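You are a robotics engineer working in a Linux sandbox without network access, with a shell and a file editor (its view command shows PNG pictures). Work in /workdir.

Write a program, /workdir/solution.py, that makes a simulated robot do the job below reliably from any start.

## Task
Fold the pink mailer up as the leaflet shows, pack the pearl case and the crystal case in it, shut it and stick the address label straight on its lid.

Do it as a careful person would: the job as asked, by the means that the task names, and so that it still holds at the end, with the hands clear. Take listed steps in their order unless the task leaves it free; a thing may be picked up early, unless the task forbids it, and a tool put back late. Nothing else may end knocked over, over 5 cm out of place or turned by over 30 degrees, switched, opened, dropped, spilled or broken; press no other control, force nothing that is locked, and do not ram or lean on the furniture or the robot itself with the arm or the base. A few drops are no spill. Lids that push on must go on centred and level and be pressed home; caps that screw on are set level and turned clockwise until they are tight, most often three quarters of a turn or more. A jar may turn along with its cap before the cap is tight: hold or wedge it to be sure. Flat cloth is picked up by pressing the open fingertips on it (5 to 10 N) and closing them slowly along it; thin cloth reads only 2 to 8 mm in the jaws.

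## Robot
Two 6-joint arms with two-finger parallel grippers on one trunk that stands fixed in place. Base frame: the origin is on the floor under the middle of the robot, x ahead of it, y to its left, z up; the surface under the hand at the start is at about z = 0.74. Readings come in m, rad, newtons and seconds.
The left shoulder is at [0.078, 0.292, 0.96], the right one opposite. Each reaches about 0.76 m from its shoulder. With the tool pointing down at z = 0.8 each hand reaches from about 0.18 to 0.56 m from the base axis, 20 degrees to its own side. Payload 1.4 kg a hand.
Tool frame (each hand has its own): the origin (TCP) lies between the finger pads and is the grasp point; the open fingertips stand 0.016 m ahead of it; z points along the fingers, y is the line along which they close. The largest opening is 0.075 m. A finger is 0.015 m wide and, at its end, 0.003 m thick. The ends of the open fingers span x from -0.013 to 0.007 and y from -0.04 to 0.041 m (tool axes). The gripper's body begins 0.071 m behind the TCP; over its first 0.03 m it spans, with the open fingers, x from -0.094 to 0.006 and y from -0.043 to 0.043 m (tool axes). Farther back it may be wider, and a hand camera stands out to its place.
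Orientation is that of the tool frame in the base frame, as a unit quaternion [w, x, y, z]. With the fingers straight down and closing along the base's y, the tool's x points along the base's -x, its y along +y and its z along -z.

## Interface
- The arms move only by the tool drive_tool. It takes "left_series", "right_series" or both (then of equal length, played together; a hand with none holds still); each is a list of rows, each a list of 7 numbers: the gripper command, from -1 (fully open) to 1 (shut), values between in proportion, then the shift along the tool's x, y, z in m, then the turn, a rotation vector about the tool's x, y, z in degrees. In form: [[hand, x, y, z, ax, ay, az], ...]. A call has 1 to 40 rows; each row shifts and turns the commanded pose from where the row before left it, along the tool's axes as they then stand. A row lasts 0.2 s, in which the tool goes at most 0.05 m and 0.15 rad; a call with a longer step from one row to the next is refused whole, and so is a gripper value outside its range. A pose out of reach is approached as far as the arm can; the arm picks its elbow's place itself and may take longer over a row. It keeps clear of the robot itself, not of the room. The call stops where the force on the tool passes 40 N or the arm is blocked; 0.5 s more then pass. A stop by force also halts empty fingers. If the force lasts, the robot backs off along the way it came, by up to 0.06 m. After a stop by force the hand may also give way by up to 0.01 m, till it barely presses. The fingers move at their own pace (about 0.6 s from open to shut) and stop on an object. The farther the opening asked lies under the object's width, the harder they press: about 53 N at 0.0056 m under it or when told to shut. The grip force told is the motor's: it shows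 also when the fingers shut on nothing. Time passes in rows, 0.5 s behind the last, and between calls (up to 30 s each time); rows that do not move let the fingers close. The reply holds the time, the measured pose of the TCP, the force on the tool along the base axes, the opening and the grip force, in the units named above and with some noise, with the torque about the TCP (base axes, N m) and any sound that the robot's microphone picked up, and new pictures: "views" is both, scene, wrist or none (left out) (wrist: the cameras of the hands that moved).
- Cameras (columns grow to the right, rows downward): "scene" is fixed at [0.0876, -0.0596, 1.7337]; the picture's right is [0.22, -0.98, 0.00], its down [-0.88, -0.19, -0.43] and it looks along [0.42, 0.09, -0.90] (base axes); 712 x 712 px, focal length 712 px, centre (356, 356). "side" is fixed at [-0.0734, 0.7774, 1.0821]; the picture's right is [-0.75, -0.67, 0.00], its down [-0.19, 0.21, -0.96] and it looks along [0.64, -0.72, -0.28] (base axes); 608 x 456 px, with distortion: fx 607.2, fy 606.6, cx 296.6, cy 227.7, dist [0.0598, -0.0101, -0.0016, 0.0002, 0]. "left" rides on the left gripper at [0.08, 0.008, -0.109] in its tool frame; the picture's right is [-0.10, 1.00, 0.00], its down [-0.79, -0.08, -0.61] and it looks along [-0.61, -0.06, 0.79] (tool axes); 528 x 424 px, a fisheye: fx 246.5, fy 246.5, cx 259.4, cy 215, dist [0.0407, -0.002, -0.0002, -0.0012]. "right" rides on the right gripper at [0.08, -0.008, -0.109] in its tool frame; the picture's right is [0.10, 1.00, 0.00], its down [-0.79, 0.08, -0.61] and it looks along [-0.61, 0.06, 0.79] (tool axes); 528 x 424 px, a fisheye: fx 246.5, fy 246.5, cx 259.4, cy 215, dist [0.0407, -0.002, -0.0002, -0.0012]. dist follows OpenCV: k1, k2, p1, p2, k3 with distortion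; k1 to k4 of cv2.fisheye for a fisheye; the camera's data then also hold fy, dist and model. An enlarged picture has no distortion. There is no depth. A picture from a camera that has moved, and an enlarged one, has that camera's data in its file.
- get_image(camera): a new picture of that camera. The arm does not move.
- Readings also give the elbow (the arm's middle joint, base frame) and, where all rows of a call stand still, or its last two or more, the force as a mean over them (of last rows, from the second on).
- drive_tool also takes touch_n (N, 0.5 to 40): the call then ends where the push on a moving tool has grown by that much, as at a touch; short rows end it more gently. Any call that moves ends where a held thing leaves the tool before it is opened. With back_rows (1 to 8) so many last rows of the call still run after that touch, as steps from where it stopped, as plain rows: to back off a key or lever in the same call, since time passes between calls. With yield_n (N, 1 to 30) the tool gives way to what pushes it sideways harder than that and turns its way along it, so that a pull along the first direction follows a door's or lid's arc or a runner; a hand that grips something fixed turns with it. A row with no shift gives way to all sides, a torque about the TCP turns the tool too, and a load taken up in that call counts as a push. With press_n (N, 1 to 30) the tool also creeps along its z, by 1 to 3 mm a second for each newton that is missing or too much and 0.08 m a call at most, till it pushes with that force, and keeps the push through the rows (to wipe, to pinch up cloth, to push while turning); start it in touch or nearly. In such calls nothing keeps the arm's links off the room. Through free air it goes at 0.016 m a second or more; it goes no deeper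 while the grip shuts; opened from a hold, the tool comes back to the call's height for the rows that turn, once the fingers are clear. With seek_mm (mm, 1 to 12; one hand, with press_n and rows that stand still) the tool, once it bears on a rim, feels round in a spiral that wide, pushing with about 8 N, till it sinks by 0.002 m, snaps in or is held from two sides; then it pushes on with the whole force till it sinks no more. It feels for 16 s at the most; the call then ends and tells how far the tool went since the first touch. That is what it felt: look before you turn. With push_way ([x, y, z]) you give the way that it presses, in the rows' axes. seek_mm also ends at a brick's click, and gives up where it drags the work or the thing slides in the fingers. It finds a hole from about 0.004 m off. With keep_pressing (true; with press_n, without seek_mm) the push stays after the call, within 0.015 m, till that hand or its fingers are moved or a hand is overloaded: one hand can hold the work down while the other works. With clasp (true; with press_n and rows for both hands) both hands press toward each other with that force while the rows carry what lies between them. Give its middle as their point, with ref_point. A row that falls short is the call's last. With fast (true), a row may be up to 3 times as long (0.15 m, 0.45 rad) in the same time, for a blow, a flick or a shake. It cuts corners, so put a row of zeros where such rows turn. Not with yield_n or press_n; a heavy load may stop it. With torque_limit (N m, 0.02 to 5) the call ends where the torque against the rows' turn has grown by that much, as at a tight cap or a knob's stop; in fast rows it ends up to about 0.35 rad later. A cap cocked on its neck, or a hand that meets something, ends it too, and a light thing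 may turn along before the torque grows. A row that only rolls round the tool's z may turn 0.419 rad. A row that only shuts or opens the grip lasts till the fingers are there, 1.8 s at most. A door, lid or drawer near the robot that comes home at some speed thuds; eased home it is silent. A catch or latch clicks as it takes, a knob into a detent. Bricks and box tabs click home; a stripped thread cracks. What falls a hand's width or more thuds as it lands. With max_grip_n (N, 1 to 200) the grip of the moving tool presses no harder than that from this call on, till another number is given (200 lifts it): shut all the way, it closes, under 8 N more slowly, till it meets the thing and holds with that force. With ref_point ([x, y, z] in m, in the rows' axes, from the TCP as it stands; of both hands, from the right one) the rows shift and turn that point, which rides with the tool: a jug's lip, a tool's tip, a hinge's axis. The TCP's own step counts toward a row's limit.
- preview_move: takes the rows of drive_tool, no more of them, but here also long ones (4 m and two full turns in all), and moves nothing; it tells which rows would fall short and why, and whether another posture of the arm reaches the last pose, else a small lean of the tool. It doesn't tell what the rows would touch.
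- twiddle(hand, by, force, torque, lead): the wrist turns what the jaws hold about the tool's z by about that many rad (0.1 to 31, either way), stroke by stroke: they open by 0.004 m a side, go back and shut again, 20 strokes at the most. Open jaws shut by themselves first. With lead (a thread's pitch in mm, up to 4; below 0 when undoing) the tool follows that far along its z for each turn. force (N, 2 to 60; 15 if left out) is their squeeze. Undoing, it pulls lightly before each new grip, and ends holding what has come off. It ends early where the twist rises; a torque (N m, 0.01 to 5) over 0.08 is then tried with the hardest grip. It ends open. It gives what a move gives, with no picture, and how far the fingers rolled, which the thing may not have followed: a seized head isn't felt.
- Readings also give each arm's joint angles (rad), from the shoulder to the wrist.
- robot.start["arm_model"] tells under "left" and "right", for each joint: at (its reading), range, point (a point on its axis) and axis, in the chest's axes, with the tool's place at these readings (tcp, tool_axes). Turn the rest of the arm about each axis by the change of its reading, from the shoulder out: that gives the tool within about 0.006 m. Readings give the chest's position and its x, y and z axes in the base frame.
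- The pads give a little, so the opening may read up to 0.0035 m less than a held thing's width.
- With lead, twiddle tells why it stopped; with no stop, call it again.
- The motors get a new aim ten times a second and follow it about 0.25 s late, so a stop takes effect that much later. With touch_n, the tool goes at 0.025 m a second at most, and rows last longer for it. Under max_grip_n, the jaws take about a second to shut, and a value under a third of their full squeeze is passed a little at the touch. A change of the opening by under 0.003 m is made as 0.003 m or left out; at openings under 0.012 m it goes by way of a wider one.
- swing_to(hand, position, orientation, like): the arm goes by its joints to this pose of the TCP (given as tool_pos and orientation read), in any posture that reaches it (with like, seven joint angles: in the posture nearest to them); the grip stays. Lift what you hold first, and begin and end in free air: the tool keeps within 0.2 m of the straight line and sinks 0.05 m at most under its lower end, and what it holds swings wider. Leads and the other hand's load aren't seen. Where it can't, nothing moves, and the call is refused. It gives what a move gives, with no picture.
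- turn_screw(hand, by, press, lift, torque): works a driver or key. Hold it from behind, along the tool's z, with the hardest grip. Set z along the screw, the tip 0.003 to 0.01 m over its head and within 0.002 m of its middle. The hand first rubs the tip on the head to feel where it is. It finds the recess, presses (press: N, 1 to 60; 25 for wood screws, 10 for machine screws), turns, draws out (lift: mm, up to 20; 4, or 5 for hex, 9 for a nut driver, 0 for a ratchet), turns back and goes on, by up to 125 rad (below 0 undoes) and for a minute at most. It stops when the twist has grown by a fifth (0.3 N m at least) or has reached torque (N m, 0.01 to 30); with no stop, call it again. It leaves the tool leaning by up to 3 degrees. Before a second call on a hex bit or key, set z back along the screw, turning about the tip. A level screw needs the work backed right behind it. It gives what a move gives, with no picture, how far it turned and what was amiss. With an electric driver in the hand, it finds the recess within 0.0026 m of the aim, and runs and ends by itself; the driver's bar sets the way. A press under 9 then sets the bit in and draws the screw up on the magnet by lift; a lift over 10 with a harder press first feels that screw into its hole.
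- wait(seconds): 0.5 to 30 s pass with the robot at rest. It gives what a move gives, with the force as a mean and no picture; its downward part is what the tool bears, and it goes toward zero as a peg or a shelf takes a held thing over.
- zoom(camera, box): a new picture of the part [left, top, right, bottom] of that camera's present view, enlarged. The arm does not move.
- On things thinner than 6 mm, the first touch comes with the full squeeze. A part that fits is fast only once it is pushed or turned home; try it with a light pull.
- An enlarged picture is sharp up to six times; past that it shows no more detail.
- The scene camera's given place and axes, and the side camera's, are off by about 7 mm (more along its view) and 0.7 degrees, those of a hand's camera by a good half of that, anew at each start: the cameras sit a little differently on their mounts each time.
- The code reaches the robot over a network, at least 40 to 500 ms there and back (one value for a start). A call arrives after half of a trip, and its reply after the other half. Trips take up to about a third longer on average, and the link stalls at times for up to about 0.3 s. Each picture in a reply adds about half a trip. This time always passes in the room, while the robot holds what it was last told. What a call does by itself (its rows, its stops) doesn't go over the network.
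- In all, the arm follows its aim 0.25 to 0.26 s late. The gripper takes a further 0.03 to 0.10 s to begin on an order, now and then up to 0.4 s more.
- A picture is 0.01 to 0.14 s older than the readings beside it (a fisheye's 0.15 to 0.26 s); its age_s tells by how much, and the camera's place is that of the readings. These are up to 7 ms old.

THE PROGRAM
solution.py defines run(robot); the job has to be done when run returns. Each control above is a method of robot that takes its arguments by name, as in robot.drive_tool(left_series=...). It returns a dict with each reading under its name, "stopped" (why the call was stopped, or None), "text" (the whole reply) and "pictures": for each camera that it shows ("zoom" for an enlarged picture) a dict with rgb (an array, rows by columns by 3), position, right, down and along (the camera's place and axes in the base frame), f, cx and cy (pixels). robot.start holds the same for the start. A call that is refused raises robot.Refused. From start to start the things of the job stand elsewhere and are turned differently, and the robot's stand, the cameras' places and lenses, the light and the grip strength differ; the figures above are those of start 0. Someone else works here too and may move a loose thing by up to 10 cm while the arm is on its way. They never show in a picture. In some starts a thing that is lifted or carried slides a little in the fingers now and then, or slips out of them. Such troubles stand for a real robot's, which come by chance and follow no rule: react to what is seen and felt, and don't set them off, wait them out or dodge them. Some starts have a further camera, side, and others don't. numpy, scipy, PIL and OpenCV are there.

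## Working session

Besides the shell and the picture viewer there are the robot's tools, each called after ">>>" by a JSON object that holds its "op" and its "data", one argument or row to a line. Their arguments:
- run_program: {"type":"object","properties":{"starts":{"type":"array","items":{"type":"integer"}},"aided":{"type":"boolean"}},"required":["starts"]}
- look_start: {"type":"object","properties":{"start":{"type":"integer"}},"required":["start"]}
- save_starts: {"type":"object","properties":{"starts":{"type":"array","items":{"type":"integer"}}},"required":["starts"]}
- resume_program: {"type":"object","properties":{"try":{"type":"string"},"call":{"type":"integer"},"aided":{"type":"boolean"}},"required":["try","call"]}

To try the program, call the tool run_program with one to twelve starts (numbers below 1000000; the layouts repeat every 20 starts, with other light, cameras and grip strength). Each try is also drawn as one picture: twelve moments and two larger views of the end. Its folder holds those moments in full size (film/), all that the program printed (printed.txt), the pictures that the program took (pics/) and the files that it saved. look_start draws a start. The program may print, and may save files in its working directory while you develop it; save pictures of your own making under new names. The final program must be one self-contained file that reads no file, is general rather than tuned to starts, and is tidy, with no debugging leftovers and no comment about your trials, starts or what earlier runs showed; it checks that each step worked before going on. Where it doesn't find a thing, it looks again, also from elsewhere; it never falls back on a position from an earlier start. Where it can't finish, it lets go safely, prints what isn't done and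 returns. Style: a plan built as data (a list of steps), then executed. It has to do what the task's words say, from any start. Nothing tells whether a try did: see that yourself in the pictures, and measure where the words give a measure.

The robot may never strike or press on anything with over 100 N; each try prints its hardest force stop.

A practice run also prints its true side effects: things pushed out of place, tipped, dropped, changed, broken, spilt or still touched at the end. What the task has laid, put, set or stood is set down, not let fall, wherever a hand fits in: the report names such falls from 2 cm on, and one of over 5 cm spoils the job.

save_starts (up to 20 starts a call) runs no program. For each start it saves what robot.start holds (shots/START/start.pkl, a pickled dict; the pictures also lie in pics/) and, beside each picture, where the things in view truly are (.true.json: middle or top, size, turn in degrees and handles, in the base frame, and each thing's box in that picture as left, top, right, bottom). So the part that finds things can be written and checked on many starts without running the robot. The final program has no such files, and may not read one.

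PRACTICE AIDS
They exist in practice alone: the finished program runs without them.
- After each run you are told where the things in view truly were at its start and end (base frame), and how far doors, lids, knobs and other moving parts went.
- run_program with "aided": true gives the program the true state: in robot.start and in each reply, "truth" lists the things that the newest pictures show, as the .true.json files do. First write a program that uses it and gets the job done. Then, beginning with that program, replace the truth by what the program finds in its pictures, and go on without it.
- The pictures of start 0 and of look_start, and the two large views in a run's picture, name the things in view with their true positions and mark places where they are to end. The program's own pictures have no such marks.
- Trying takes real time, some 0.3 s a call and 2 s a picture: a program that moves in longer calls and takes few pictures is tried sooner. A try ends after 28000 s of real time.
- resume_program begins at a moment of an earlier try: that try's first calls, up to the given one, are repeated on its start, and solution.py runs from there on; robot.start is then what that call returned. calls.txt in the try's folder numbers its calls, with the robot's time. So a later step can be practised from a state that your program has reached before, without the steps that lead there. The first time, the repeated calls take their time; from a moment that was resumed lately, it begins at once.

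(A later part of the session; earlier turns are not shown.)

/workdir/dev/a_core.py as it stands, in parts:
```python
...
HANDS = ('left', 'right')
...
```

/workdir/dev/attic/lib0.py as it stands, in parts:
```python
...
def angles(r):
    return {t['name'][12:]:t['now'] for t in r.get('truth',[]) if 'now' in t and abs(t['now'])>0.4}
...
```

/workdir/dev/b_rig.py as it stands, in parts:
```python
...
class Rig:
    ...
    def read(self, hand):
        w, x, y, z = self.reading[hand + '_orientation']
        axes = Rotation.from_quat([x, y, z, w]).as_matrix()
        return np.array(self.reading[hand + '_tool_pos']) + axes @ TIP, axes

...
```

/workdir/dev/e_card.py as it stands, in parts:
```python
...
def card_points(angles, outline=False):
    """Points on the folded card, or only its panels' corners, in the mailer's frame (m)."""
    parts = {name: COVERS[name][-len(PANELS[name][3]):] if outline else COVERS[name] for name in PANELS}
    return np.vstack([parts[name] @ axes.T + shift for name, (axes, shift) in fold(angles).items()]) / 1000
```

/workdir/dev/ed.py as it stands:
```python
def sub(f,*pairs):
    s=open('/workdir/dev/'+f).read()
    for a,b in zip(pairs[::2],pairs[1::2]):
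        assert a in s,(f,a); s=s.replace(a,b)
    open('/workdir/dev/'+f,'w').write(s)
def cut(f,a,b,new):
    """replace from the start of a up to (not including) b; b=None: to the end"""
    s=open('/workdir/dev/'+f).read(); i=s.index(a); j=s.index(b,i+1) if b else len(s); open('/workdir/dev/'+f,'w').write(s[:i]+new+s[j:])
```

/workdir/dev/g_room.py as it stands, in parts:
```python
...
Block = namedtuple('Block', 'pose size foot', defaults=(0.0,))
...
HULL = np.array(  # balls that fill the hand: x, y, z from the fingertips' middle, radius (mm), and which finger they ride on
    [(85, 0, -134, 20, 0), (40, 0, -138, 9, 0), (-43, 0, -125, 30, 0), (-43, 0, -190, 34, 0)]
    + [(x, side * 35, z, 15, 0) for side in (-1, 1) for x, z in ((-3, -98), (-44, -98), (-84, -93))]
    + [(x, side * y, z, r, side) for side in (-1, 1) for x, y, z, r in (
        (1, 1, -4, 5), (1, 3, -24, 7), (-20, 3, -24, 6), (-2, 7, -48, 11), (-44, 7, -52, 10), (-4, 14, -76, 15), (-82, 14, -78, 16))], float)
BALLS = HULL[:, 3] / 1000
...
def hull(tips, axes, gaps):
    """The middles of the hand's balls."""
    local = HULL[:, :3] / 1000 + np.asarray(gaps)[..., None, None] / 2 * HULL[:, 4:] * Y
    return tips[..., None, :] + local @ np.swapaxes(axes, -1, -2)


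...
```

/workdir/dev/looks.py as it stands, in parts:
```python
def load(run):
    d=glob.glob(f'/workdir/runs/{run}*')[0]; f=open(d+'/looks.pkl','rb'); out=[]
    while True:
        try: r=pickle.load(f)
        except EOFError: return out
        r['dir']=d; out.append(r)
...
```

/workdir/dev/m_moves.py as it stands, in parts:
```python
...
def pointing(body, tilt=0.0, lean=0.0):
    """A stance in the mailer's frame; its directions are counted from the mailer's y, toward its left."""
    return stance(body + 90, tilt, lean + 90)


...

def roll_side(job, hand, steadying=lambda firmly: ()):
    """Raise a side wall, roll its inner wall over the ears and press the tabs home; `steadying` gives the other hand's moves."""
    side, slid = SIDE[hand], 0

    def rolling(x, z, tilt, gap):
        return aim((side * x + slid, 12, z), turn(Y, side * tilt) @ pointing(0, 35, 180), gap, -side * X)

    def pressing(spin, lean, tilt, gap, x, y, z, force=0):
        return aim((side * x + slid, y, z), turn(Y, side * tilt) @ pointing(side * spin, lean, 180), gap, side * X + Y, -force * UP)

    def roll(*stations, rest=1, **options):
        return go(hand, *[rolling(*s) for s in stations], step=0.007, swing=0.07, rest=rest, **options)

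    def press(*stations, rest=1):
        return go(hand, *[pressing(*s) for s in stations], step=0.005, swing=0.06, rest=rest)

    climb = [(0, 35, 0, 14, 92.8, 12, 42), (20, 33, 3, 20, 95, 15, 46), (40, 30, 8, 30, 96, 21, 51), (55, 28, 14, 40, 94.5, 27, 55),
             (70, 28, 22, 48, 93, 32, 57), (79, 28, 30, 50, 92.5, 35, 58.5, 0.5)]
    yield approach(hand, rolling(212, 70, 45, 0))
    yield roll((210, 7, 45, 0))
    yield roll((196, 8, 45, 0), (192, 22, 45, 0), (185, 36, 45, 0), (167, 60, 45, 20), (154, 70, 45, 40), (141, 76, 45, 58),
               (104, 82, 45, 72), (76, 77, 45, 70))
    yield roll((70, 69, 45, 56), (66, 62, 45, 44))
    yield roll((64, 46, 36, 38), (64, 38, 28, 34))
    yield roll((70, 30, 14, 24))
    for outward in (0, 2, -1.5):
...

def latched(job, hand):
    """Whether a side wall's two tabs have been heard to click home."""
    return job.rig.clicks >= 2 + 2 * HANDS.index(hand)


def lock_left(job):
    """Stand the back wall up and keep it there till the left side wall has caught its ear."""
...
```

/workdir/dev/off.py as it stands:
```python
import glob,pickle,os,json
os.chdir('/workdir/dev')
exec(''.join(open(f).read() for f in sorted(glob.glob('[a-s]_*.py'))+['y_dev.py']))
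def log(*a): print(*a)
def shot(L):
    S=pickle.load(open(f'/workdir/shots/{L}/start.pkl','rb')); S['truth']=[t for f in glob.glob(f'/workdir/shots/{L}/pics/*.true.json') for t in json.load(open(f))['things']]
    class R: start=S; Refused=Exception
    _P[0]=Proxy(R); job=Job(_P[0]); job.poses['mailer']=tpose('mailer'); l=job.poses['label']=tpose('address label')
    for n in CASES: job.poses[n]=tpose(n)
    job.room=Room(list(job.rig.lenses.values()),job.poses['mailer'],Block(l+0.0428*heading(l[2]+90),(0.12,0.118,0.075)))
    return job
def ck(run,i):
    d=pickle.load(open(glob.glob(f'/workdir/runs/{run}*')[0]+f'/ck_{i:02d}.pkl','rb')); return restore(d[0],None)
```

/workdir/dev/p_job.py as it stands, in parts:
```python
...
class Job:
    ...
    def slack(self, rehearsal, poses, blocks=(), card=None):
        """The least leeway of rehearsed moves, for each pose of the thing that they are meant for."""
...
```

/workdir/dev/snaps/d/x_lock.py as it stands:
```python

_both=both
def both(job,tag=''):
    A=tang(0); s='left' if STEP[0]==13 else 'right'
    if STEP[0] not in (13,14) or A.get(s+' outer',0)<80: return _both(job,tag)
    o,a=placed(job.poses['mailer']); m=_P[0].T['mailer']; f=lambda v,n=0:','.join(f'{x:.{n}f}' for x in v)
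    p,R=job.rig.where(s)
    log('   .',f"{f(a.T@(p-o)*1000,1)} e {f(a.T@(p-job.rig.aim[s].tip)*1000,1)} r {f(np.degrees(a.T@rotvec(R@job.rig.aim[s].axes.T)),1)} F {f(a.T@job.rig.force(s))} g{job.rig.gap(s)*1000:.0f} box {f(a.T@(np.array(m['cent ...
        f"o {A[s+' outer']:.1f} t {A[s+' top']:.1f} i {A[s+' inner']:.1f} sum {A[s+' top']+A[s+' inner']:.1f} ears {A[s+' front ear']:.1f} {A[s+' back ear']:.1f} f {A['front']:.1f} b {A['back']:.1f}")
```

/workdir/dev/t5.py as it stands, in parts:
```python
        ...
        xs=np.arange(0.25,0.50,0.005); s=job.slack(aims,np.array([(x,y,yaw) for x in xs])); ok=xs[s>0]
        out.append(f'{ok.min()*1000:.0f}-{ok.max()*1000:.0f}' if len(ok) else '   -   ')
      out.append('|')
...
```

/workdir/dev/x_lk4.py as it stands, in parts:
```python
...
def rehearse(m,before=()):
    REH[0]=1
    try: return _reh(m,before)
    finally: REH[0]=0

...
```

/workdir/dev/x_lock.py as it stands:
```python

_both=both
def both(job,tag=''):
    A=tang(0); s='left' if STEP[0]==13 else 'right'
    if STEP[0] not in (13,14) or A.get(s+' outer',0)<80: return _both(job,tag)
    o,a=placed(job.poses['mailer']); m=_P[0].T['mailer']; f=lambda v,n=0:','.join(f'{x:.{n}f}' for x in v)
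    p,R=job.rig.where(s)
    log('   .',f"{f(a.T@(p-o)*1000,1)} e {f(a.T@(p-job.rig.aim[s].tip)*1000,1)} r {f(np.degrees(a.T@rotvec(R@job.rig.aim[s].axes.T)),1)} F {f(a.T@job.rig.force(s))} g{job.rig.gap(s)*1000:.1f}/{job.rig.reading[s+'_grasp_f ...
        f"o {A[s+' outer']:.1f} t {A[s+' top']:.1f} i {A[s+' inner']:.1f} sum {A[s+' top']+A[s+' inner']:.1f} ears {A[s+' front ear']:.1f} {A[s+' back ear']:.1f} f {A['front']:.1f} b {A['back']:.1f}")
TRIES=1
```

```bash
cd /workdir/dev; python3 - <<'E'
import pickle,glob
for f in sorted(glob.glob('../runs/08[03]*/looks.pkl')):
    h=open(f,'rb'); out=[]
    while True:
        try: d=pickle.load(h)
        except EOFError: break
        if d['step'] in(13,14) and 'lid' in d['tangles']: out.append((d['step'],d['tangles']['lid'],d['tangles'].get('tuck')))
    print(f[8:20],out[:8])
E
cat > t21.py <<'E'
exec(open('off.py').read())
job=shot(0)
for hand in HANDS[:1]:
  A={'back':91,'front':88,'left back ear':90,'left front ear':90,'right back ear':85,'right front ear':95}
  for l in (-6,-3,0):
    P=card_points(A|{'lid':l}); tree=cKDTree(P[(P[:,2]>0.04)&(P[:,1]>0.04)]); out=[]
    for m in roll_side(job,hand):
        if m.aims and m.verb=='go':
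            d=np.array([(tree.query(hull(a.tip,a.axes,a.gap))[0]-BALLS)[HULL[:,2]<-60] for a in m.aims]); out.append(f'{d.min()*1000:.0f}@{np.unravel_index(d.argmin(),d.shape)[0]}')
    print(hand,l,*out[:16])
E
python3 t21.py; cp m_moves.py /tmp/m_new.py; cp snaps/d/m_moves.py m_moves.py;  python3 t21.py; cp /tmp/m_new.py m_moves.py
```

```text
080_start21/ [(13, 0.1, None), (13, -0.7, 0.3), (13, -0.7, None), (14, -1.3, 0.3), (14, -1.3, None)]
080_start28/ [(13, 0.0, None), (13, 0.0, None), (13, 0.0, 0.2), (14, -1.4, 0.2), (14, -1.3, None)]
080_start31/ []
080_start32/ [(13, -0.0, None), (13, -0.1, 0.3), (13, -0.1, None), (13, -1.1, 0.3), (13, -1.1, 0.3), (13, -1.1, 0.3), (13, -1.1, None), (13, -0.9, 0.2)]
080_start37/ [(13, 0.1, None), (13, 0.1, 0.2), (13, 0.1, None), (14, -1.2, 0.2), (14, -0.9, 0.2), (14, -1.1, None)]
080_start38/ [(13, 0.0, None), (13, 0.0, None), (13, -0.0, 0.5), (13, -0.0, None), (14, -1.4, 0.5), (14, -1.3, None)]
083_start22/ [(13, 0.1, None), (13, -0.2, 0.0), (13, -0.2, None), (14, -1.3, 0.0), (14, -1.1, 0.0), (14, -1.0, None)]
083_start24/ [(13, 0.0, None), (13, 0.0, 0.3), (13, 0.0, None), (13, -1.3, 0.3), (13, -1.3, 0.3), (13, -1.3, 0.3), (13, -1.3, None), (13, -1.1, 0.2)]
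083_start30/ [(13, -0.0, None), (13, -0.0, None), (13, -0.0, 0.3), (13, -0.0, None), (13, -1.2, 0.3), (13, -1.2, 0.3), (13, -1.2, 0.3), (13, -1.2, 0.2)]
083_start31/ [(13, 0.2, None), (13, 0.1, 0.3), (13, 0.1, None), (13, -1.3, 0.2), (13, -1.3, 0.2), (13, -1.3, 0.2), (13, -1.2, 0.2), (13, -1.2, 0.2)]
083_start32/ [(13, 0.1, None), (13, 0.1, 0.2), (13, 0.1, None), (13, -1.2, 0.2), (13, -1.2, 0.2), (13, -1.2, 0.2), (13, -1.2, None), (13, -1.0, 0.2)]
083_start38/ [(13, 0.0, None), (13, 0.0, None), (13, 0.0, 0.3), (13, -1.2, 0.3), (13, -1.2, 0.3), (13, -1.2, 0.3), (13, -1.2, 0.2), (13, -1.2, 0.2)]
left -6 132@0 27@7 14@1 9@1 8@0 7@1 7@0 7@0 1@2 3@0 25@0 13@1 14@0 18@0 18@0 18@0
left -3 131@0 25@7 11@1 4@1 4@0 4@1 3@0 4@0 -5@2 -3@0 19@0 8@1 10@0 15@0 15@0 15@0
left 0 130@0 23@7 8@1 -0@1 -0@0 -0@0 -0@0 0@0 -9@2 -8@0 13@0 3@1 6@0 11@0 11@0 11@0
left -6 134@0 30@6 19@0 15@1 14@0 14@0 14@0 14@0 7@1 7@0 19@0 13@1 14@0 18@0 18@0 18@0
left -3 133@0 27@6 15@0 10@1 10@0 10@0 10@0 10@0 2@1 1@0 13@0 8@1 10@0 15@0 15@0 15@0
left 0 133@0 25@6 12@0 6@1 6@0 6@0 6@0 6@1 -3@1 -4@0 7@0 3@1 6@0 11@0 11@0 11@0
```

```bash
cd /workdir/dev; sed -i 's/for l in (-6,-3,0)/for l in (-1,)/' t21.py; cat > t22.py <<'E'
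exec(open('off.py').read())
job=shot(0); job.room.open[:]=1; job.room.top[:]=1; job.room.feeder=Block((2,2,0),(0.1,0.1,0.1))
job.angles.update({'back':35,'front':88,'left back ear':90,'left front ear':90,'right back ear':85,'right front ear':95})
A={'back':91,'front':88,'left back ear':90,'left front ear':90,'right back ear':85,'right front ear':95,'lid':-1}
P=card_points(A); tree=cKDTree(P[(P[:,2]>0.04)&(P[:,1]>0.04)])
src=open('m_moves.py').read(); src=src[src.index('def roll_side'):src.index('def latched')]
for y,lean,ls in ((12,35,(35,33,30,28,28)),(12,38,(40,39,36,31,29)),(12,41,(42,40,36,32,29)),(9,38,(39,38,35,31,29)),(9,36,(38,37,34,30,28))):
    s=src.replace('slid, 12, z',f'slid, {y}, z').replace('pointing(0, 35, 180)',f'pointing(0, {lean}, 180)').replace('(0, 35, 0, 14, 92.8, 12',f'(0, {ls[0]}, 0, 14, 92.8, {y}').replace('(20, 33, 3, 20, 95, 15',f'(20, {ls[1]}, 3, 20, 95, {y+3}').replace('(40, 30,',f'(40, {ls[2]},').replace('(55, 28,',f'(55, {ls[3]},').replace('(70, 28,',f'(70, {ls[4]},')
    exec(s); out=[]
    for m in roll_side(job,'left'):
        if m.aims and m.verb=='go':
            d=np.array([(tree.query(hull(a.tip,a.axes,a.gap))[0]-BALLS)[HULL[:,2]<-60] for a in m.aims]); out.append(f'{d.min()*1000:.0f}@{np.unravel_index(d.argmin(),d.shape)[0]}')
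    print(y,lean,*out[2:13]); aims=rehearse(lock_left(job)); out=[]
    for yaw in (-102,-96,-90,-84):
      for yy in (-0.04,-0.02,0,0.02):
        xs=np.arange(0.30,0.46,0.005); sl=job.slack(aims,np.array([(x,yy,yaw) for x in xs])); ok=xs[sl>0]
        out.append(f'{ok.min()*1000:.0f}-{ok.max()*1000:.0f}' if len(ok) else '   -   ')
      out.append('|')
    print('   ',*out)
E
python3 t22.py
```

```text
12 35 9@1 1@1 1@0 1@1 1@0 1@0 -8@2 -7@0 15@0 5@1 7@0
       -       -       -       -    | 370-420 395-410    -       -    | 335-400 335-395 350-385 370-380 | 360-390 360-380 360-370 360-360 |
12 38 14@1 7@1 7@0 7@1 7@0 7@0 2@2 -2@0 15@0 5@1 7@0
       -       -       -       -    | 370-420 395-410    -       -    | 335-400 335-395 350-385 370-380 | 360-390 360-380 360-370 360-360 |
12 41 19@1 13@1 13@0 13@0 13@0 13@0 2@2 0@0 15@0 5@1 7@0
       -       -       -       -    | 370-420 395-410    -       -    | 340-400 340-395 350-385 370-380 | 365-390 365-380 365-370    -    |
9 38 16@1 10@1 10@0 10@1 10@0 10@0 1@2 -2@0 15@0 5@1 7@0
       -       -       -       -    | 370-420 395-410    -       -    | 340-400 340-395 350-385 370-380 | 365-390 365-380 365-370    -    |
9 36 13@1 6@1 6@0 6@1 6@0 6@0 -1@2 -3@0 15@0 5@1 7@0
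       -       -       -       -    | 370-420 395-410    -       -    | 340-400 340-395 350-385 370-380 | 360-390 360-380 360-370 360-360 |
```

```bash
cd /workdir/dev; python3 - <<'E'
import sys; sys.path.insert(0,'/workdir/dev')
from ed import *
sub('m_moves.py','pointing(0, 35, 180), gap, -side * X)','pointing(0, 40, 180), gap, -side * X)','(0, 35, 0, 14, 92.8, 12','(0, 41, 0, 14, 92.8, 12','(20, 33, 3,','(20, 41, 3,','(40, 30, 8,','(40, 38, 8,','(55, 28, 14','(55, 33, 14','(70, 28, 22','(70, 29, 22')
E
python3 t21.py; ./bld -r 083_start31 13 -s 15 x_lock.py
```

```text
left -1 133@0 30@7 17@1 11@1 11@0 11@0 11@0 11@0 6@2 2@0 15@0 5@1 7@0 12@0 12@0 12@0
resume: try 083_start31 call 472
built 156581
```

>>> {"op": "resume_program", "data": {
  "try": "083_start31",
  "call": 472,
  "aided": true
}}

```text
start 31: the program ran to its end; ended at 1250 s after 96 calls; force stops 0; side effects: none; picture: runs/090_start31/film.png
truly, at the start (base frame, m): pink mailer middle [0.295, 0.009, 0.741], turned -109.0 degrees; pearl case middle [0.511, 0.131, 0.748], turned 86.0 degrees; pink mailer inside top [0.299, 0.008, 0.742], turned -109.0 degrees; crystal case middle [0.341, 0.292, 0.748], turned -116.0 degrees; address label middle [0.339, -0.295, 0.815], turned -78.0 degrees; pink mailer left outer wall middle [0.334, 0.122, 0.741], turned to -0.0 degrees (shut 90.0, open 0.0); pink mailer left wall top middle [0.344, 0.151, 0.741], turned to 0.0 degrees (shut 90.0, open 0.0); pink mailer left front ear middle [0.258, 0.14, 0.741], turned to -0.0 degrees (shut 90.0, open 0.0); pink mailer left inner wall middle [0.353, 0.179, 0.741], turned to 0.0 degrees (shut 90.0, open 0.0); pink mailer left back ear middle [0.405, 0.09, 0.741], turned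 to 0.0 degrees (shut 90.0, open 0.0); pink mailer front wall middle [0.22, 0.035, 0.741], turned to 0.0 degrees (shut 90.0, open 0.0); pink mailer right outer wall middle [0.257, -0.104, 0.741], turned to -0.0 degrees (shut 90.0, open 0.0); pink mailer right wall top middle [0.247, -0.132, 0.741], turned to 0.0 degrees (shut 90.0, open 0.0); pink mailer right front ear middle [0.185, -0.072, 0.741], turned to -0.0 degrees (shut 90.0, open 0.0); pink mailer back wall middle [0.371, -0.016, 0.741], turned to -0.0 degrees (shut 90.0, open 0.0); pink mailer right inner wall middle [0.238, -0.16, 0.741], turned to 0.0 degrees (shut 90.0, open 0.0)
truly, at the end (base frame, m): pink mailer middle [0.378, 0.144, 0.741], turned -90.0 degrees; pearl case middle [0.503, 0.324, 0.748], turned -1.0 degrees; pink mailer inside top [0.382, 0.144, 0.742], turned -90.0 degrees; crystal case middle [0.327, 0.399, 0.748], turned -139.0 degrees; address label middle [0.339, -0.295, 0.815], turned -78.0 degrees; pink mailer left lid wing middle [0.431, 0.246, 0.848], turned to 0.1 degrees (shut 90.0, open 0.0); pink mailer left wall top middle [0.378, 0.233, 0.796], turned to 83.6 degrees (shut 90.0, open 0.0); pink mailer left front ear middle [0.348, 0.233, 0.767], turned to 89.5 degrees (shut 90.0, open 0.0); label feeder middle [0.381, -0.286, 0.777], turned -78.0 degrees; pink mailer left outer wall middle [0.378, 0.236, 0.769], turned to 89.5 degrees (shut 90.0, open 0.0); pink mailer right lid wing middle [0.431, 0.042, 0.848], turned to 0.2 degrees (shut 90.0, open 0.0); pink mailer left inner wall middle [0.378, 0.23, 0.77], turned to 95.6 degrees (shut 90.0, open 0.0); pink mailer left back ear middle [0.408, 0.233, 0.767], turned to 89.5 degrees (shut 90.0, open 0.0); pink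 mailer tuck flap middle [0.432, 0.144, 0.921], turned to 0.2 degrees (shut 90.0, open 0.0); pink mailer lid middle [0.431, 0.144, 0.847], turned to -0.7 degrees (shut 90.0, open 0.0); pink mailer right wall top middle [0.378, 0.054, 0.796], turned to 83.1 degrees (shut 90.0, open 0.0)
truly, parts that move: pink mailer left outer wall turns from 90 (shut) to 0 (open) degrees: -0 at the start, -0 to 90.5 on the way, 89.5 at the end; pink mailer left wall top turns from 90 (shut) to 0 (open) degrees: 0 at the start, 0 to 84.8 on the way, 83.6 at the end; pink mailer left front ear turns from 90 (shut) to 0 (open) degrees: -0 at the start, -0 to 96 on the way, 89.5 at the end; pink mailer left inner wall turns from 90 (shut) to 0 (open) degrees: 0 at the start, 0 to 131.4 on the way, 95.6 at the end; pink mailer left back ear turns from 90 (shut) to 0 (open) degrees: 0 at the start, 0 to 91.6 on the way, 89.5 at the end; pink mailer front wall turns from 90 (shut) to 0 (open) degrees: 0 at the start, 0 to 89.8 on the way, 89.7 at the end; pink mailer right outer wall turns from 90 (shut) to 0 (open) degrees: -0 at the start, -0 to 90.6 on the way, 89.5 at the end; pink mailer right wall top turns from 90 (shut) to 0 (open) degrees: 0 at the start, 0 to 84.4 on the way, 83.1 at the end
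```

```bash
cd /workdir/dev; cat ../runs/090*/log.txt | cut -c1-170 | tail -n +14 | head -75
```

```text
[494]     . l R 99,28,25 e -0,-2,-1 F -0.6,0.9,4.9 g2 | L -209,14,6 e 1,2,-1 F -0.0,-0.6,0.6 g0  | box -1,2,1 -0 t0 
[495]    . -98.8,15.2,53.7 e 1.9,3.2,1.4 r 0.4,-0.1,-0.4 F -2,0,1 g72.2/0 box -1.4,2.2,1.0 -0.2 o 90.5 t 7.7 i 34.7 sum 42.4 ears 95.9 91.4 f 86.3 b 90.8
[496]    . -77.8,18.5,52.8 e 3.7,6.5,6.4 r 1.2,-1.0,-0.1 F -0,-0,1 g44.3/0 box -1.4,2.2,1.0 -0.2 o 90.5 t 17.3 i 55.6 sum 72.9 ears 95.9 91.5 f 86.3 b 90.8
[497]    . -76.6,19.2,33.3 e 2.4,7.2,3.3 r 1.3,-0.3,0.2 F -1,1,1 g32.0/1 box -0.4,2.2,1.0 -0.2 o 87.2 t 14.9 i 116.4 sum 131.3 ears 94.5 91.6 f 86.3 b 90.8
[498]    . -78.2,16.5,29.0 e 3.4,4.5,1.9 r 0.4,-0.8,0.2 F 2,-0,0 g25.0/1 box 0.5,1.1,1.0 0.8 o 89.1 t 17.4 i 131.1 sum 148.5 ears 89.4 89.4 f 86.3 b 90.8
[499]   !! ['stopped in row 5 (left hand): the held thing left the tool; the commanded pose is now the measured one']
[500]    . -81.7,17.4,19.3 e 7.3,5.4,5.3 r 1.4,-1.9,-0.1 F 0,-1,2 g15.0/2 box -0.5,0.2,1.0 0.8 o 90.5 t 36.3 i 130.5 sum 166.8 ears 90.0 90.0 f 86.3 b 90.8
[501]    . -85.6,17.7,18.5 e 3.4,5.7,4.5 r 1.6,-0.8,0.2 F 3,1,2 g7.0/32 box -0.5,0.2,1.0 0.8 o 90.5 t 54.4 i 124.9 sum 179.3 ears 89.9 89.9 f 86.3 b 90.8
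[503]    . -84.7,14.0,17.7 e 2.2,2.0,1.7 r 0.6,-0.6,-0.0 F -1,-1,2 g14.1/1 box -0.5,0.2,1.0 1.8 o 90.4 t 51.1 i 123.9 sum 175.0 ears 90.0 90.0 f 86.3 b 90.8
[504]    . -82.1,12.6,46.2 e -0.4,-0.8,-0.5 r -0.2,0.1,0.4 F -0,-0,-0 g30.6/1 box -0.5,0.2,1.0 0.8 o 88.1 t 39.2 i 111.9 sum 151.1 ears 89.4 89.4 f 86.3 b 90.8
[505]    . -79.1,12.0,51.2 e 1.4,-1.4,0.3 r -0.2,-0.4,-0.2 F 1,1,1 g50.9/0 box -1.5,1.2,1.0 0.8 o 87.2 t 40.9 i 105.3 sum 146.2 ears 89.4 89.4 f 86.3 b 90.8
[506]    . -76.9,11.1,48.4 e 0.4,-3.9,-2.3 r -0.8,-0.5,0.2 F -0,-1,8 g50.9/0 box -1.4,2.2,1.0 -0.2 o 88.0 t 50.8 i 101.2 sum 152.0 ears 89.4 89.4 f 86.3 b 90.8
[507]    . -77.8,11.6,44.2 e 2.4,-2.2,-2.2 r -0.4,-0.8,-0.4 F 1,0,4 g58.1/1 box -1.4,2.2,1.0 -0.2 o 89.4 t 52.8 i 113.4 sum 166.2 ears 89.4 89.5 f 86.3 b 90.8
[508]    . -79.4,11.9,42.2 e 6.0,-1.4,-3.4 r -0.1,-1.9,0.3 F 1,-1,5 g58.1/1 box -1.4,2.2,1.0 -0.2 o 90.4 t 58.5 i 121.1 sum 179.6 ears 90.0 90.0 f 86.3 b 90.8
[509]   !! ['heard: click, click']
[509]    . -80.3,10.2,37.7 e 5.1,-3.1,-6.9 r -0.6,-1.8,-0.0 F 4,-2,16 g58.4/3 box -2.4,2.2,1.0 -0.2 o 89.6 t 84.8 i 95.7 sum 180.5 ears 89.4 89.5 f 86.3 b 90.8
[510]    . -81.8,12.2,42.7 e -1.5,-1.6,-2.1 r -0.2,0.2,-0.2 F 0,0,-1 g57.9/0 box -2.4,2.2,1.0 -0.2 o 89.5 t 83.5 i 95.7 sum 179.2 ears 89.4 89.5 f 86.3 b 90.8
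[511]    . -75.3,10.8,86.2 e -0.4,-0.3,-1.1 r -0.3,0.3,-0.3 F 0,0,-1 g57.9/0 box -2.4,2.2,1.0 -0.2 o 89.5 t 83.5 i 95.7 sum 179.2 ears 89.4 89.5 f 86.3 b 90.8
[514]    . -252.0,-65.2,190.2 e -0.6,-0.6,0.2 r 0.1,0.1,-0.1 F -0,1,0 g74.9/0 box -2.4,3.2,1.0 0.8 o 89.5 t 83.5 i 95.8 sum 179.3 ears 89.4 89.5 f 87.7 b 90.7
[515]    . -252.0,-65.3,190.2 e -0.6,-0.7,0.2 r 0.1,0.1,-0.1 F -1,-0,-0 g74.9/0 box -2.4,3.2,1.0 0.8 o 89.5 t 83.4 i 95.8 sum 179.2 ears 89.4 89.5 f 87.7 b 90.7
[521]   look 391,1,-88 d1,1,1 e-2,-1,0.0 q0.80 b=90 lfe=90 lo=90 lt=90/83 li=90 rbe=95
[521] === step 14 lock the right side wall cpu 9
[521]   room [  0.391   0.001 -87.962] -> [  0.38   0.14 -90.  ] rating 14
[523]   gL -0.8,-1.0,0.0 q0.79
[524]     . l L -41,-53,26 e 1,-0,1 F -0.0,-0.3,0.1 g33  | box -1,2,1 -0 t0 lbe=90 lfe=89 li=96 lo=90 lt=83 rbe=95
[525]     . l L -41,-53,25 e 1,-1,0 F -0.5,-0.1,-0.2 g2  | box -1,0,1 -0 t0 f=89
[526]     . l L -42,-53,25 e 0,-1,-0 F 0.4,0.5,7.4 g2  | box -1,-1,1 -0 t0 
[527]     . l L -180,-56,25 e 3,1,0 F 0.8,0.7,4.9 g2  | box -135,-7,3 -3 t1 
[528]     . l L -42,-54,94 e -0,-1,-1 F 0.9,-0.7,-1.1 g24  | box 5,-1,1 -1 t0 
[534]   look 377,134,-91 d-3,-6,-1 e-2,-1,0.3 q0.77 lt=90/83 li=90/96
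[536]   gL -2.7,-0.3,0.0 q0.71
[537]     . l L -76,-1,53 e -2,-1,-5 F 1.3,0.9,10.0 g40  | box -1,2,1 -0 t0 
[539]   gR -0.4,-2.6,0.0 q0.80
[540]     . r L -76,-1,53 e -1,-1,-5 F 0.1,0.3,10.3 g40 | R 86,-1,24 e -0,-1,2 F 1.5,-1.5,-0.2 g44  | box -1,2,1 -0 t0 rbe=109 rfe=110
[541]     . r L -76,-1,53 e -1,-1,-5 F 0.1,1.3,10.4 g40 | R 117,-1,68 e 1,-1,-2 F 0.1,0.8,-1.3 g44  | box -1,2,1 -0 t0 rbe=95 rfe=98
[544]   gR 0.1,-3.6,0.0 q0.78
[545]     . r L -76,-1,53 e -1,-1,-5 F 1.0,0.6,10.6 g40 | R 209,12,7 e -1,-0,0 F -0.3,0.2,0.5 g0  | box -1,2,1 -0 t0 
[546]    . 100.5,12.9,52.0 e -0.3,0.9,-0.2 r 0.1,-0.1,-0.4 F 2,-0,0 g72.3/0 box -1.3,2.3,1.0 -0.3 o 90.6 t 11.5 i 40.5 sum 52.0 ears 98.0 94.8 f 89.5 b 90.3
[547]    . 78.1,15.3,54.2 e -3.4,3.3,7.8 r 1.2,1.6,-0.3 F 1,0,2 g44.5/1 box -1.3,2.3,1.0 -0.3 o 90.6 t 18.1 i 58.2 sum 76.3 ears 98.0 95.2 f 89.5 b 90.3
[548]    . 73.7,18.1,37.7 e -5.3,6.1,7.6 r 1.2,1.6,-0.8 F 1,1,2 g33.0/1 box -6.3,3.3,1.0 0.7 o 90.6 t 15.9 i 109.5 sum 125.4 ears 97.9 95.0 f 89.5 b 90.3
[549]    . 74.4,16.8,32.3 e -7.2,4.8,5.3 r 1.0,2.1,-0.3 F -0,1,1 g23.0/0 box -9.3,2.2,1.0 0.7 o 89.0 t 14.4 i 132.3 sum 146.7 ears 89.4 89.4 f 89.5 b 90.3
[550]    . 77.4,18.3,21.7 e -11.6,6.3,7.7 r 1.8,2.6,-0.3 F -1,0,4 g15.4/3 box -10.3,2.2,1.0 0.7 o 90.5 t 34.1 i 131.6 sum 165.7 ears 90.1 90.1 f 89.5 b 90.3
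[551]    . 80.7,17.8,20.2 e -8.3,5.8,6.2 r 1.8,1.7,0.3 F -2,1,2 g7.4/20 box -10.3,1.2,1.0 0.7 o 90.5 t 54.1 i 124.8 sum 178.9 ears 89.9 89.9 f 89.5 b 90.3
[553]    . 78.7,14.2,17.9 e -3.2,2.2,1.9 r 0.6,0.8,-0.3 F -0,-0,1 g14.2/0 box -9.3,1.2,1.0 0.7 o 90.3 t 50.0 i 123.2 sum 173.2 ears 89.8 89.8 f 89.5 b 90.3
[554]    . 76.8,14.5,46.7 e 0.1,1.1,-0.1 r 0.2,0.2,-0.5 F 1,-0,-0 g30.2/1 box -10.3,1.2,1.0 0.7 o 88.1 t 39.6 i 112.0 sum 151.6 ears 89.3 89.4 f 89.5 b 90.3
[555]    . 74.8,13.3,50.4 e -0.7,-0.1,-0.5 r -0.2,0.3,-0.5 F -0,0,1 g48.5/0 box -10.3,1.2,1.0 0.7 o 88.1 t 44.0 i 108.4 sum 152.4 ears 89.4 89.4 f 89.5 b 90.3
[556]    . 72.1,11.9,48.3 e -0.2,-3.2,-2.4 r -0.8,0.6,-0.7 F -0,-1,7 g48.3/0 box -10.3,1.2,1.0 0.7 o 88.0 t 53.4 i 100.4 sum 153.8 ears 89.4 89.3 f 89.5 b 90.3
[557]    . 73.0,13.3,44.0 e -2.2,-0.4,-2.5 r -0.0,0.6,0.0 F 0,-1,5 g57.8/1 box -10.3,1.2,1.0 0.7 o 89.4 t 55.1 i 112.7 sum 167.8 ears 89.4 89.4 f 89.5 b 90.3
[558]    . 74.0,12.9,42.6 e -6.5,-0.4,-3.0 r 0.2,2.1,-0.9 F -0,-1,4 g57.8/1 box -10.3,1.2,1.0 0.7 o 90.5 t 57.7 i 121.8 sum 179.5 ears 90.0 90.0 f 89.5 b 90.3
[559]   !! ['heard: click, click']
[559]    . 74.3,11.7,37.8 e -6.2,-1.6,-6.9 r -0.2,1.6,-0.7 F -2,-3,13 g57.9/3 box -10.3,1.2,1.0 0.7 o 89.6 t 84.4 i 96.1 sum 180.5 ears 89.5 89.5 f 89.5 b 90.3
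[560]    . 75.4,13.6,44.1 e 0.1,-0.2,-0.7 r 0.1,-0.1,-0.1 F -1,0,-0 g57.6/0 box -10.3,1.2,1.0 0.7 o 89.5 t 83.1 i 96.1 sum 179.2 ears 89.5 89.5 f 89.5 b 90.3
[561]    . 69.9,12.1,85.4 e -0.1,1.0,-2.0 r 0.0,-0.4,0.1 F 1,-0,-0 g57.4/0 box -10.3,1.2,1.0 0.7 o 89.5 t 83.1 i 96.1 sum 179.2 ears 89.5 89.5 f 89.5 b 90.3
[563]    . 283.3,27.0,190.0 e -0.2,0.2,0.0 r 0.3,-0.4,0.2 F -0,-2,0 g74.6/0 box -10.3,1.2,1.0 0.7 o 89.5 t 83.1 i 96.1 sum 179.2 ears 89.5 89.5 f 89.7 b 90.0
[568]   look 375,142,-90 d-1,8,1 e-3,-2,-0.1 q0.75 b=90 lt=90/84 li=90/96 rfe=90 ro=90 rt=90/83 ri=90
[568] END OK
```

```bash
cd /workdir/dev; ./snap e; awk '/step 21/,0' ../runs/083_start30/log.txt | cut -c1-200 | head -90
```

```text
[885] === step 21 peel the label off its feeder cpu 127
[890]   at label n4 e-2,2,-0.0 q0.89
[890]   pinch Pinch(hand='right', side=-1, tilt=22, roll=0)
[890]   room [  0.369   0.001 -89.094] -> [  0.39   0.   -72.  ] rating 14
[890]   drag mailer 6 of 6 [('left', array([0.35, 0.08, 0.8 ]), array([-0.9, -0. , -0.3])), ('right', array([ 0.38, -0.06,  0.79]), array([-1.,  0.,  0.]))]
[901]   look 413,10,-69 d23,10,3 e-3,-0,-0.4 q0.80 lt=90/84 li=90/95 rt=90/83 ri=90/96
[903]   gR 1.6,-1.1,0.0 q0.85
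[907]     . r R 337,-290,68 e -0,0,-0 F -0.4,0.7,0.2 g30  | box 1,3,1 0 t0 
[908]     . r R 338,-277,68 e 0,-2,-1 F -0.9,-0.8,0.3 g30  | box 1,3,1 0 t0 
[909]   !! ['stopped in row 10 (right hand): the held thing left the tool; the commanded pose is now the measured one']
[910]     . r R 337,-282,74 e -1,-3,-0 F 1.7,-9.0,11.6 g12  | box 1,3,1 0 t0 
[911]   !! ['stopped in row 4 (right hand): the force on the tool passed its limit at 40 N (the readings are from after the stop); the commanded pose is now the measured one']
[911]     . r R 337,-273,83 e 0,0,0 F 0.5,-2.2,3.9 g0  | box 1,3,1 0 t0 
[911]   TROUBLE a hand was stopped: stopped in row 4 (right hand): the force on the tool passed its limit at 40 N (the readings are from after the stop); the commanded pose is now the measured one
[918]   look 414,10,-69 d1,0,-0 e-2,-0,-0.4 q0.81 lt=90/84 li=90/95 rt=90/83 ri=90/96
[924]   at label n4 e481,-439,9.9 q0.48
[929]   at label n8 e? q0.00
[934]   at label n12 e203,-26,-176.9 q0.31
[939]   at label n16 e335,50,-91.2 q0.41
[939]   TROUBLE the label is not to be seen
[945]   look 413,10,-69 d-0,0,-0 e-3,0,-0.4 q0.81 tk=95/88 lt=90/84 li=90/95 rt=90/83 ri=90/96
[950]   at label n4 e-206,-22,15.0 q0.40
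[955]   at label n8 e? q0.00
[960]   at label n12 e249,73,-86.0 q0.40
[965]   at label n16 e-244,-100,-48.7 q0.41
[965]   TROUBLE the label is not to be seen
[971]   look 414,10,-69 d0,-0,0 e-2,0,-0.4 q0.81 tk=95/88 lt=90/84 li=90/95 rt=90/83 ri=90/96
[976]   at label n4 e480,-452,-6.1 q0.43
[981]   at label n8 e? q0.00
[986]   at label n12 e207,-25,-160.9 q0.32
[991]   at label n16 e-241,-98,-41.5 q0.40
[991]   TROUBLE the label is not to be seen
[997]   look 413,10,-69 d-1,-0,0 e-3,-0,-0.3 q0.80 tk=95/88 lt=90/84 li=90/95 rt=90/83 ri=90/96
[1002]   at label n4 e482,-452,-11.8 q0.40
[1007]   at label n8 e? q0.00
[1012]   at label n12 e205,-30,-179.2 q0.32
[1017]   at label n16 e300,-52,159.9 q0.32
[1017]   TROUBLE the label is not to be seen
[1023]   look 413,10,-69 d0,-0,-0 e-3,-0,-0.4 q0.80 tk=95/88 lt=90/84 li=90/95 rt=90/83 ri=90/96
[1028]   at label n4 e492,-450,128.7 q0.50
[1033]   at label n8 e? q0.00
[1038]   at label n12 e250,75,-85.5 q0.40
[1043]   at label n16 e341,49,-111.5 q0.41
[1043]   TROUBLE the label is not to be seen
[1043] GIVEN UP
```

```bash
cd /workdir/dev; cat t19.py; grep -n "LABEL\b\|FEEDER" c_flat.py f_see.py | head -20; python3 - <<'E'
from PIL import Image
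import glob
ims=[Image.open(glob.glob(f'/workdir/shots/{L}/pics/*scene.png')[0]).convert('RGB') for L in (2,4)]
W=Image.new('RGB',(1424,712)); [W.paste(im,(712*i,0)) for i,im in enumerate(ims)]; W.save('/workdir/view/m.png')
E
```

```text
from off import *
exec(open('looks.py').read())
import sys
for run in sys.argv[1:]:
    R=[r for r in load(run) if r['kind']=='look']; prev=None
    for r in R:
        if r['bent'] and prev is not None and r['step']>=19:
            vs=views_of(r); bent=r['bent']; before=dict(r['angles']); before.update({k:prev[k] for k in bent})
            raised=[n for n in CREASES if n in bent or abs(before[n])>4]
            t=time.time(); a=find_card(vs,r['pose'],r['angles'],bent); b=find_card(vs,r['pose'],before,raised); c=find_card(vs,r['pose'],before,bent)
            print(run,r['step'],vs[-1].call,'T',{k:round(r['tangles'].get(k,-99)) for k in bent},*[f"| {[round(x[1][k]) for k in ('back','lid','tuck')]} q{x[2]:.2f}" for x in(a,b,c)],f'{time.time()-t:.1f}s')
        prev=dict(r['angles']); prev.update({k:v for k,v in r['tangles'].items() if k in prev})
f_see.py:50:OF_CARD, OF_BLOCK, OF_LABEL = ('pink', 'anything'), ('anything', 'ground'), ('white', 'anything')   # what lies inside and outside an edge
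f_see.py:86:            free = view.sample(view.colours.white if kind == OF_LABEL else view.colours.ground, pixels).max(1) > 0.5
f_see.py:295:LABEL = (0.06, 0.08)
f_see.py:296:FEEDER = (0.12, 0.118, 0.075)
f_see.py:297:FEEDER_BEHIND = 0.0428      # from the label's middle to the feeder's, along the label's y
f_see.py:298:LABEL_RIM = border(np.array([(-500, -500), (500, -500), (500, 500), (-500, 500)]) * LABEL, 3.0)
f_see.py:323:    return label + FEEDER_BEHIND * heading(label[2] + 90)
f_see.py:389:def fit_label(views, pose, height=FEEDER[2]):
f_see.py:390:    return fit_outline(views, lambda pose: label_edges(views, pose, height), OF_LABEL, pose)
f_see.py:395:    spots = summits(density(views, 'white', FEEDER[2], 0.06) * density(views, 'dark', FEEDER[2], 0.15), 5)
f_see.py:397:    rated = [(pose + spin * UP, share, borne_out(views, block_edges(views, feeder_pose(pose + spin * UP), FEEDER), OF_BLOCK, 0.002))
```

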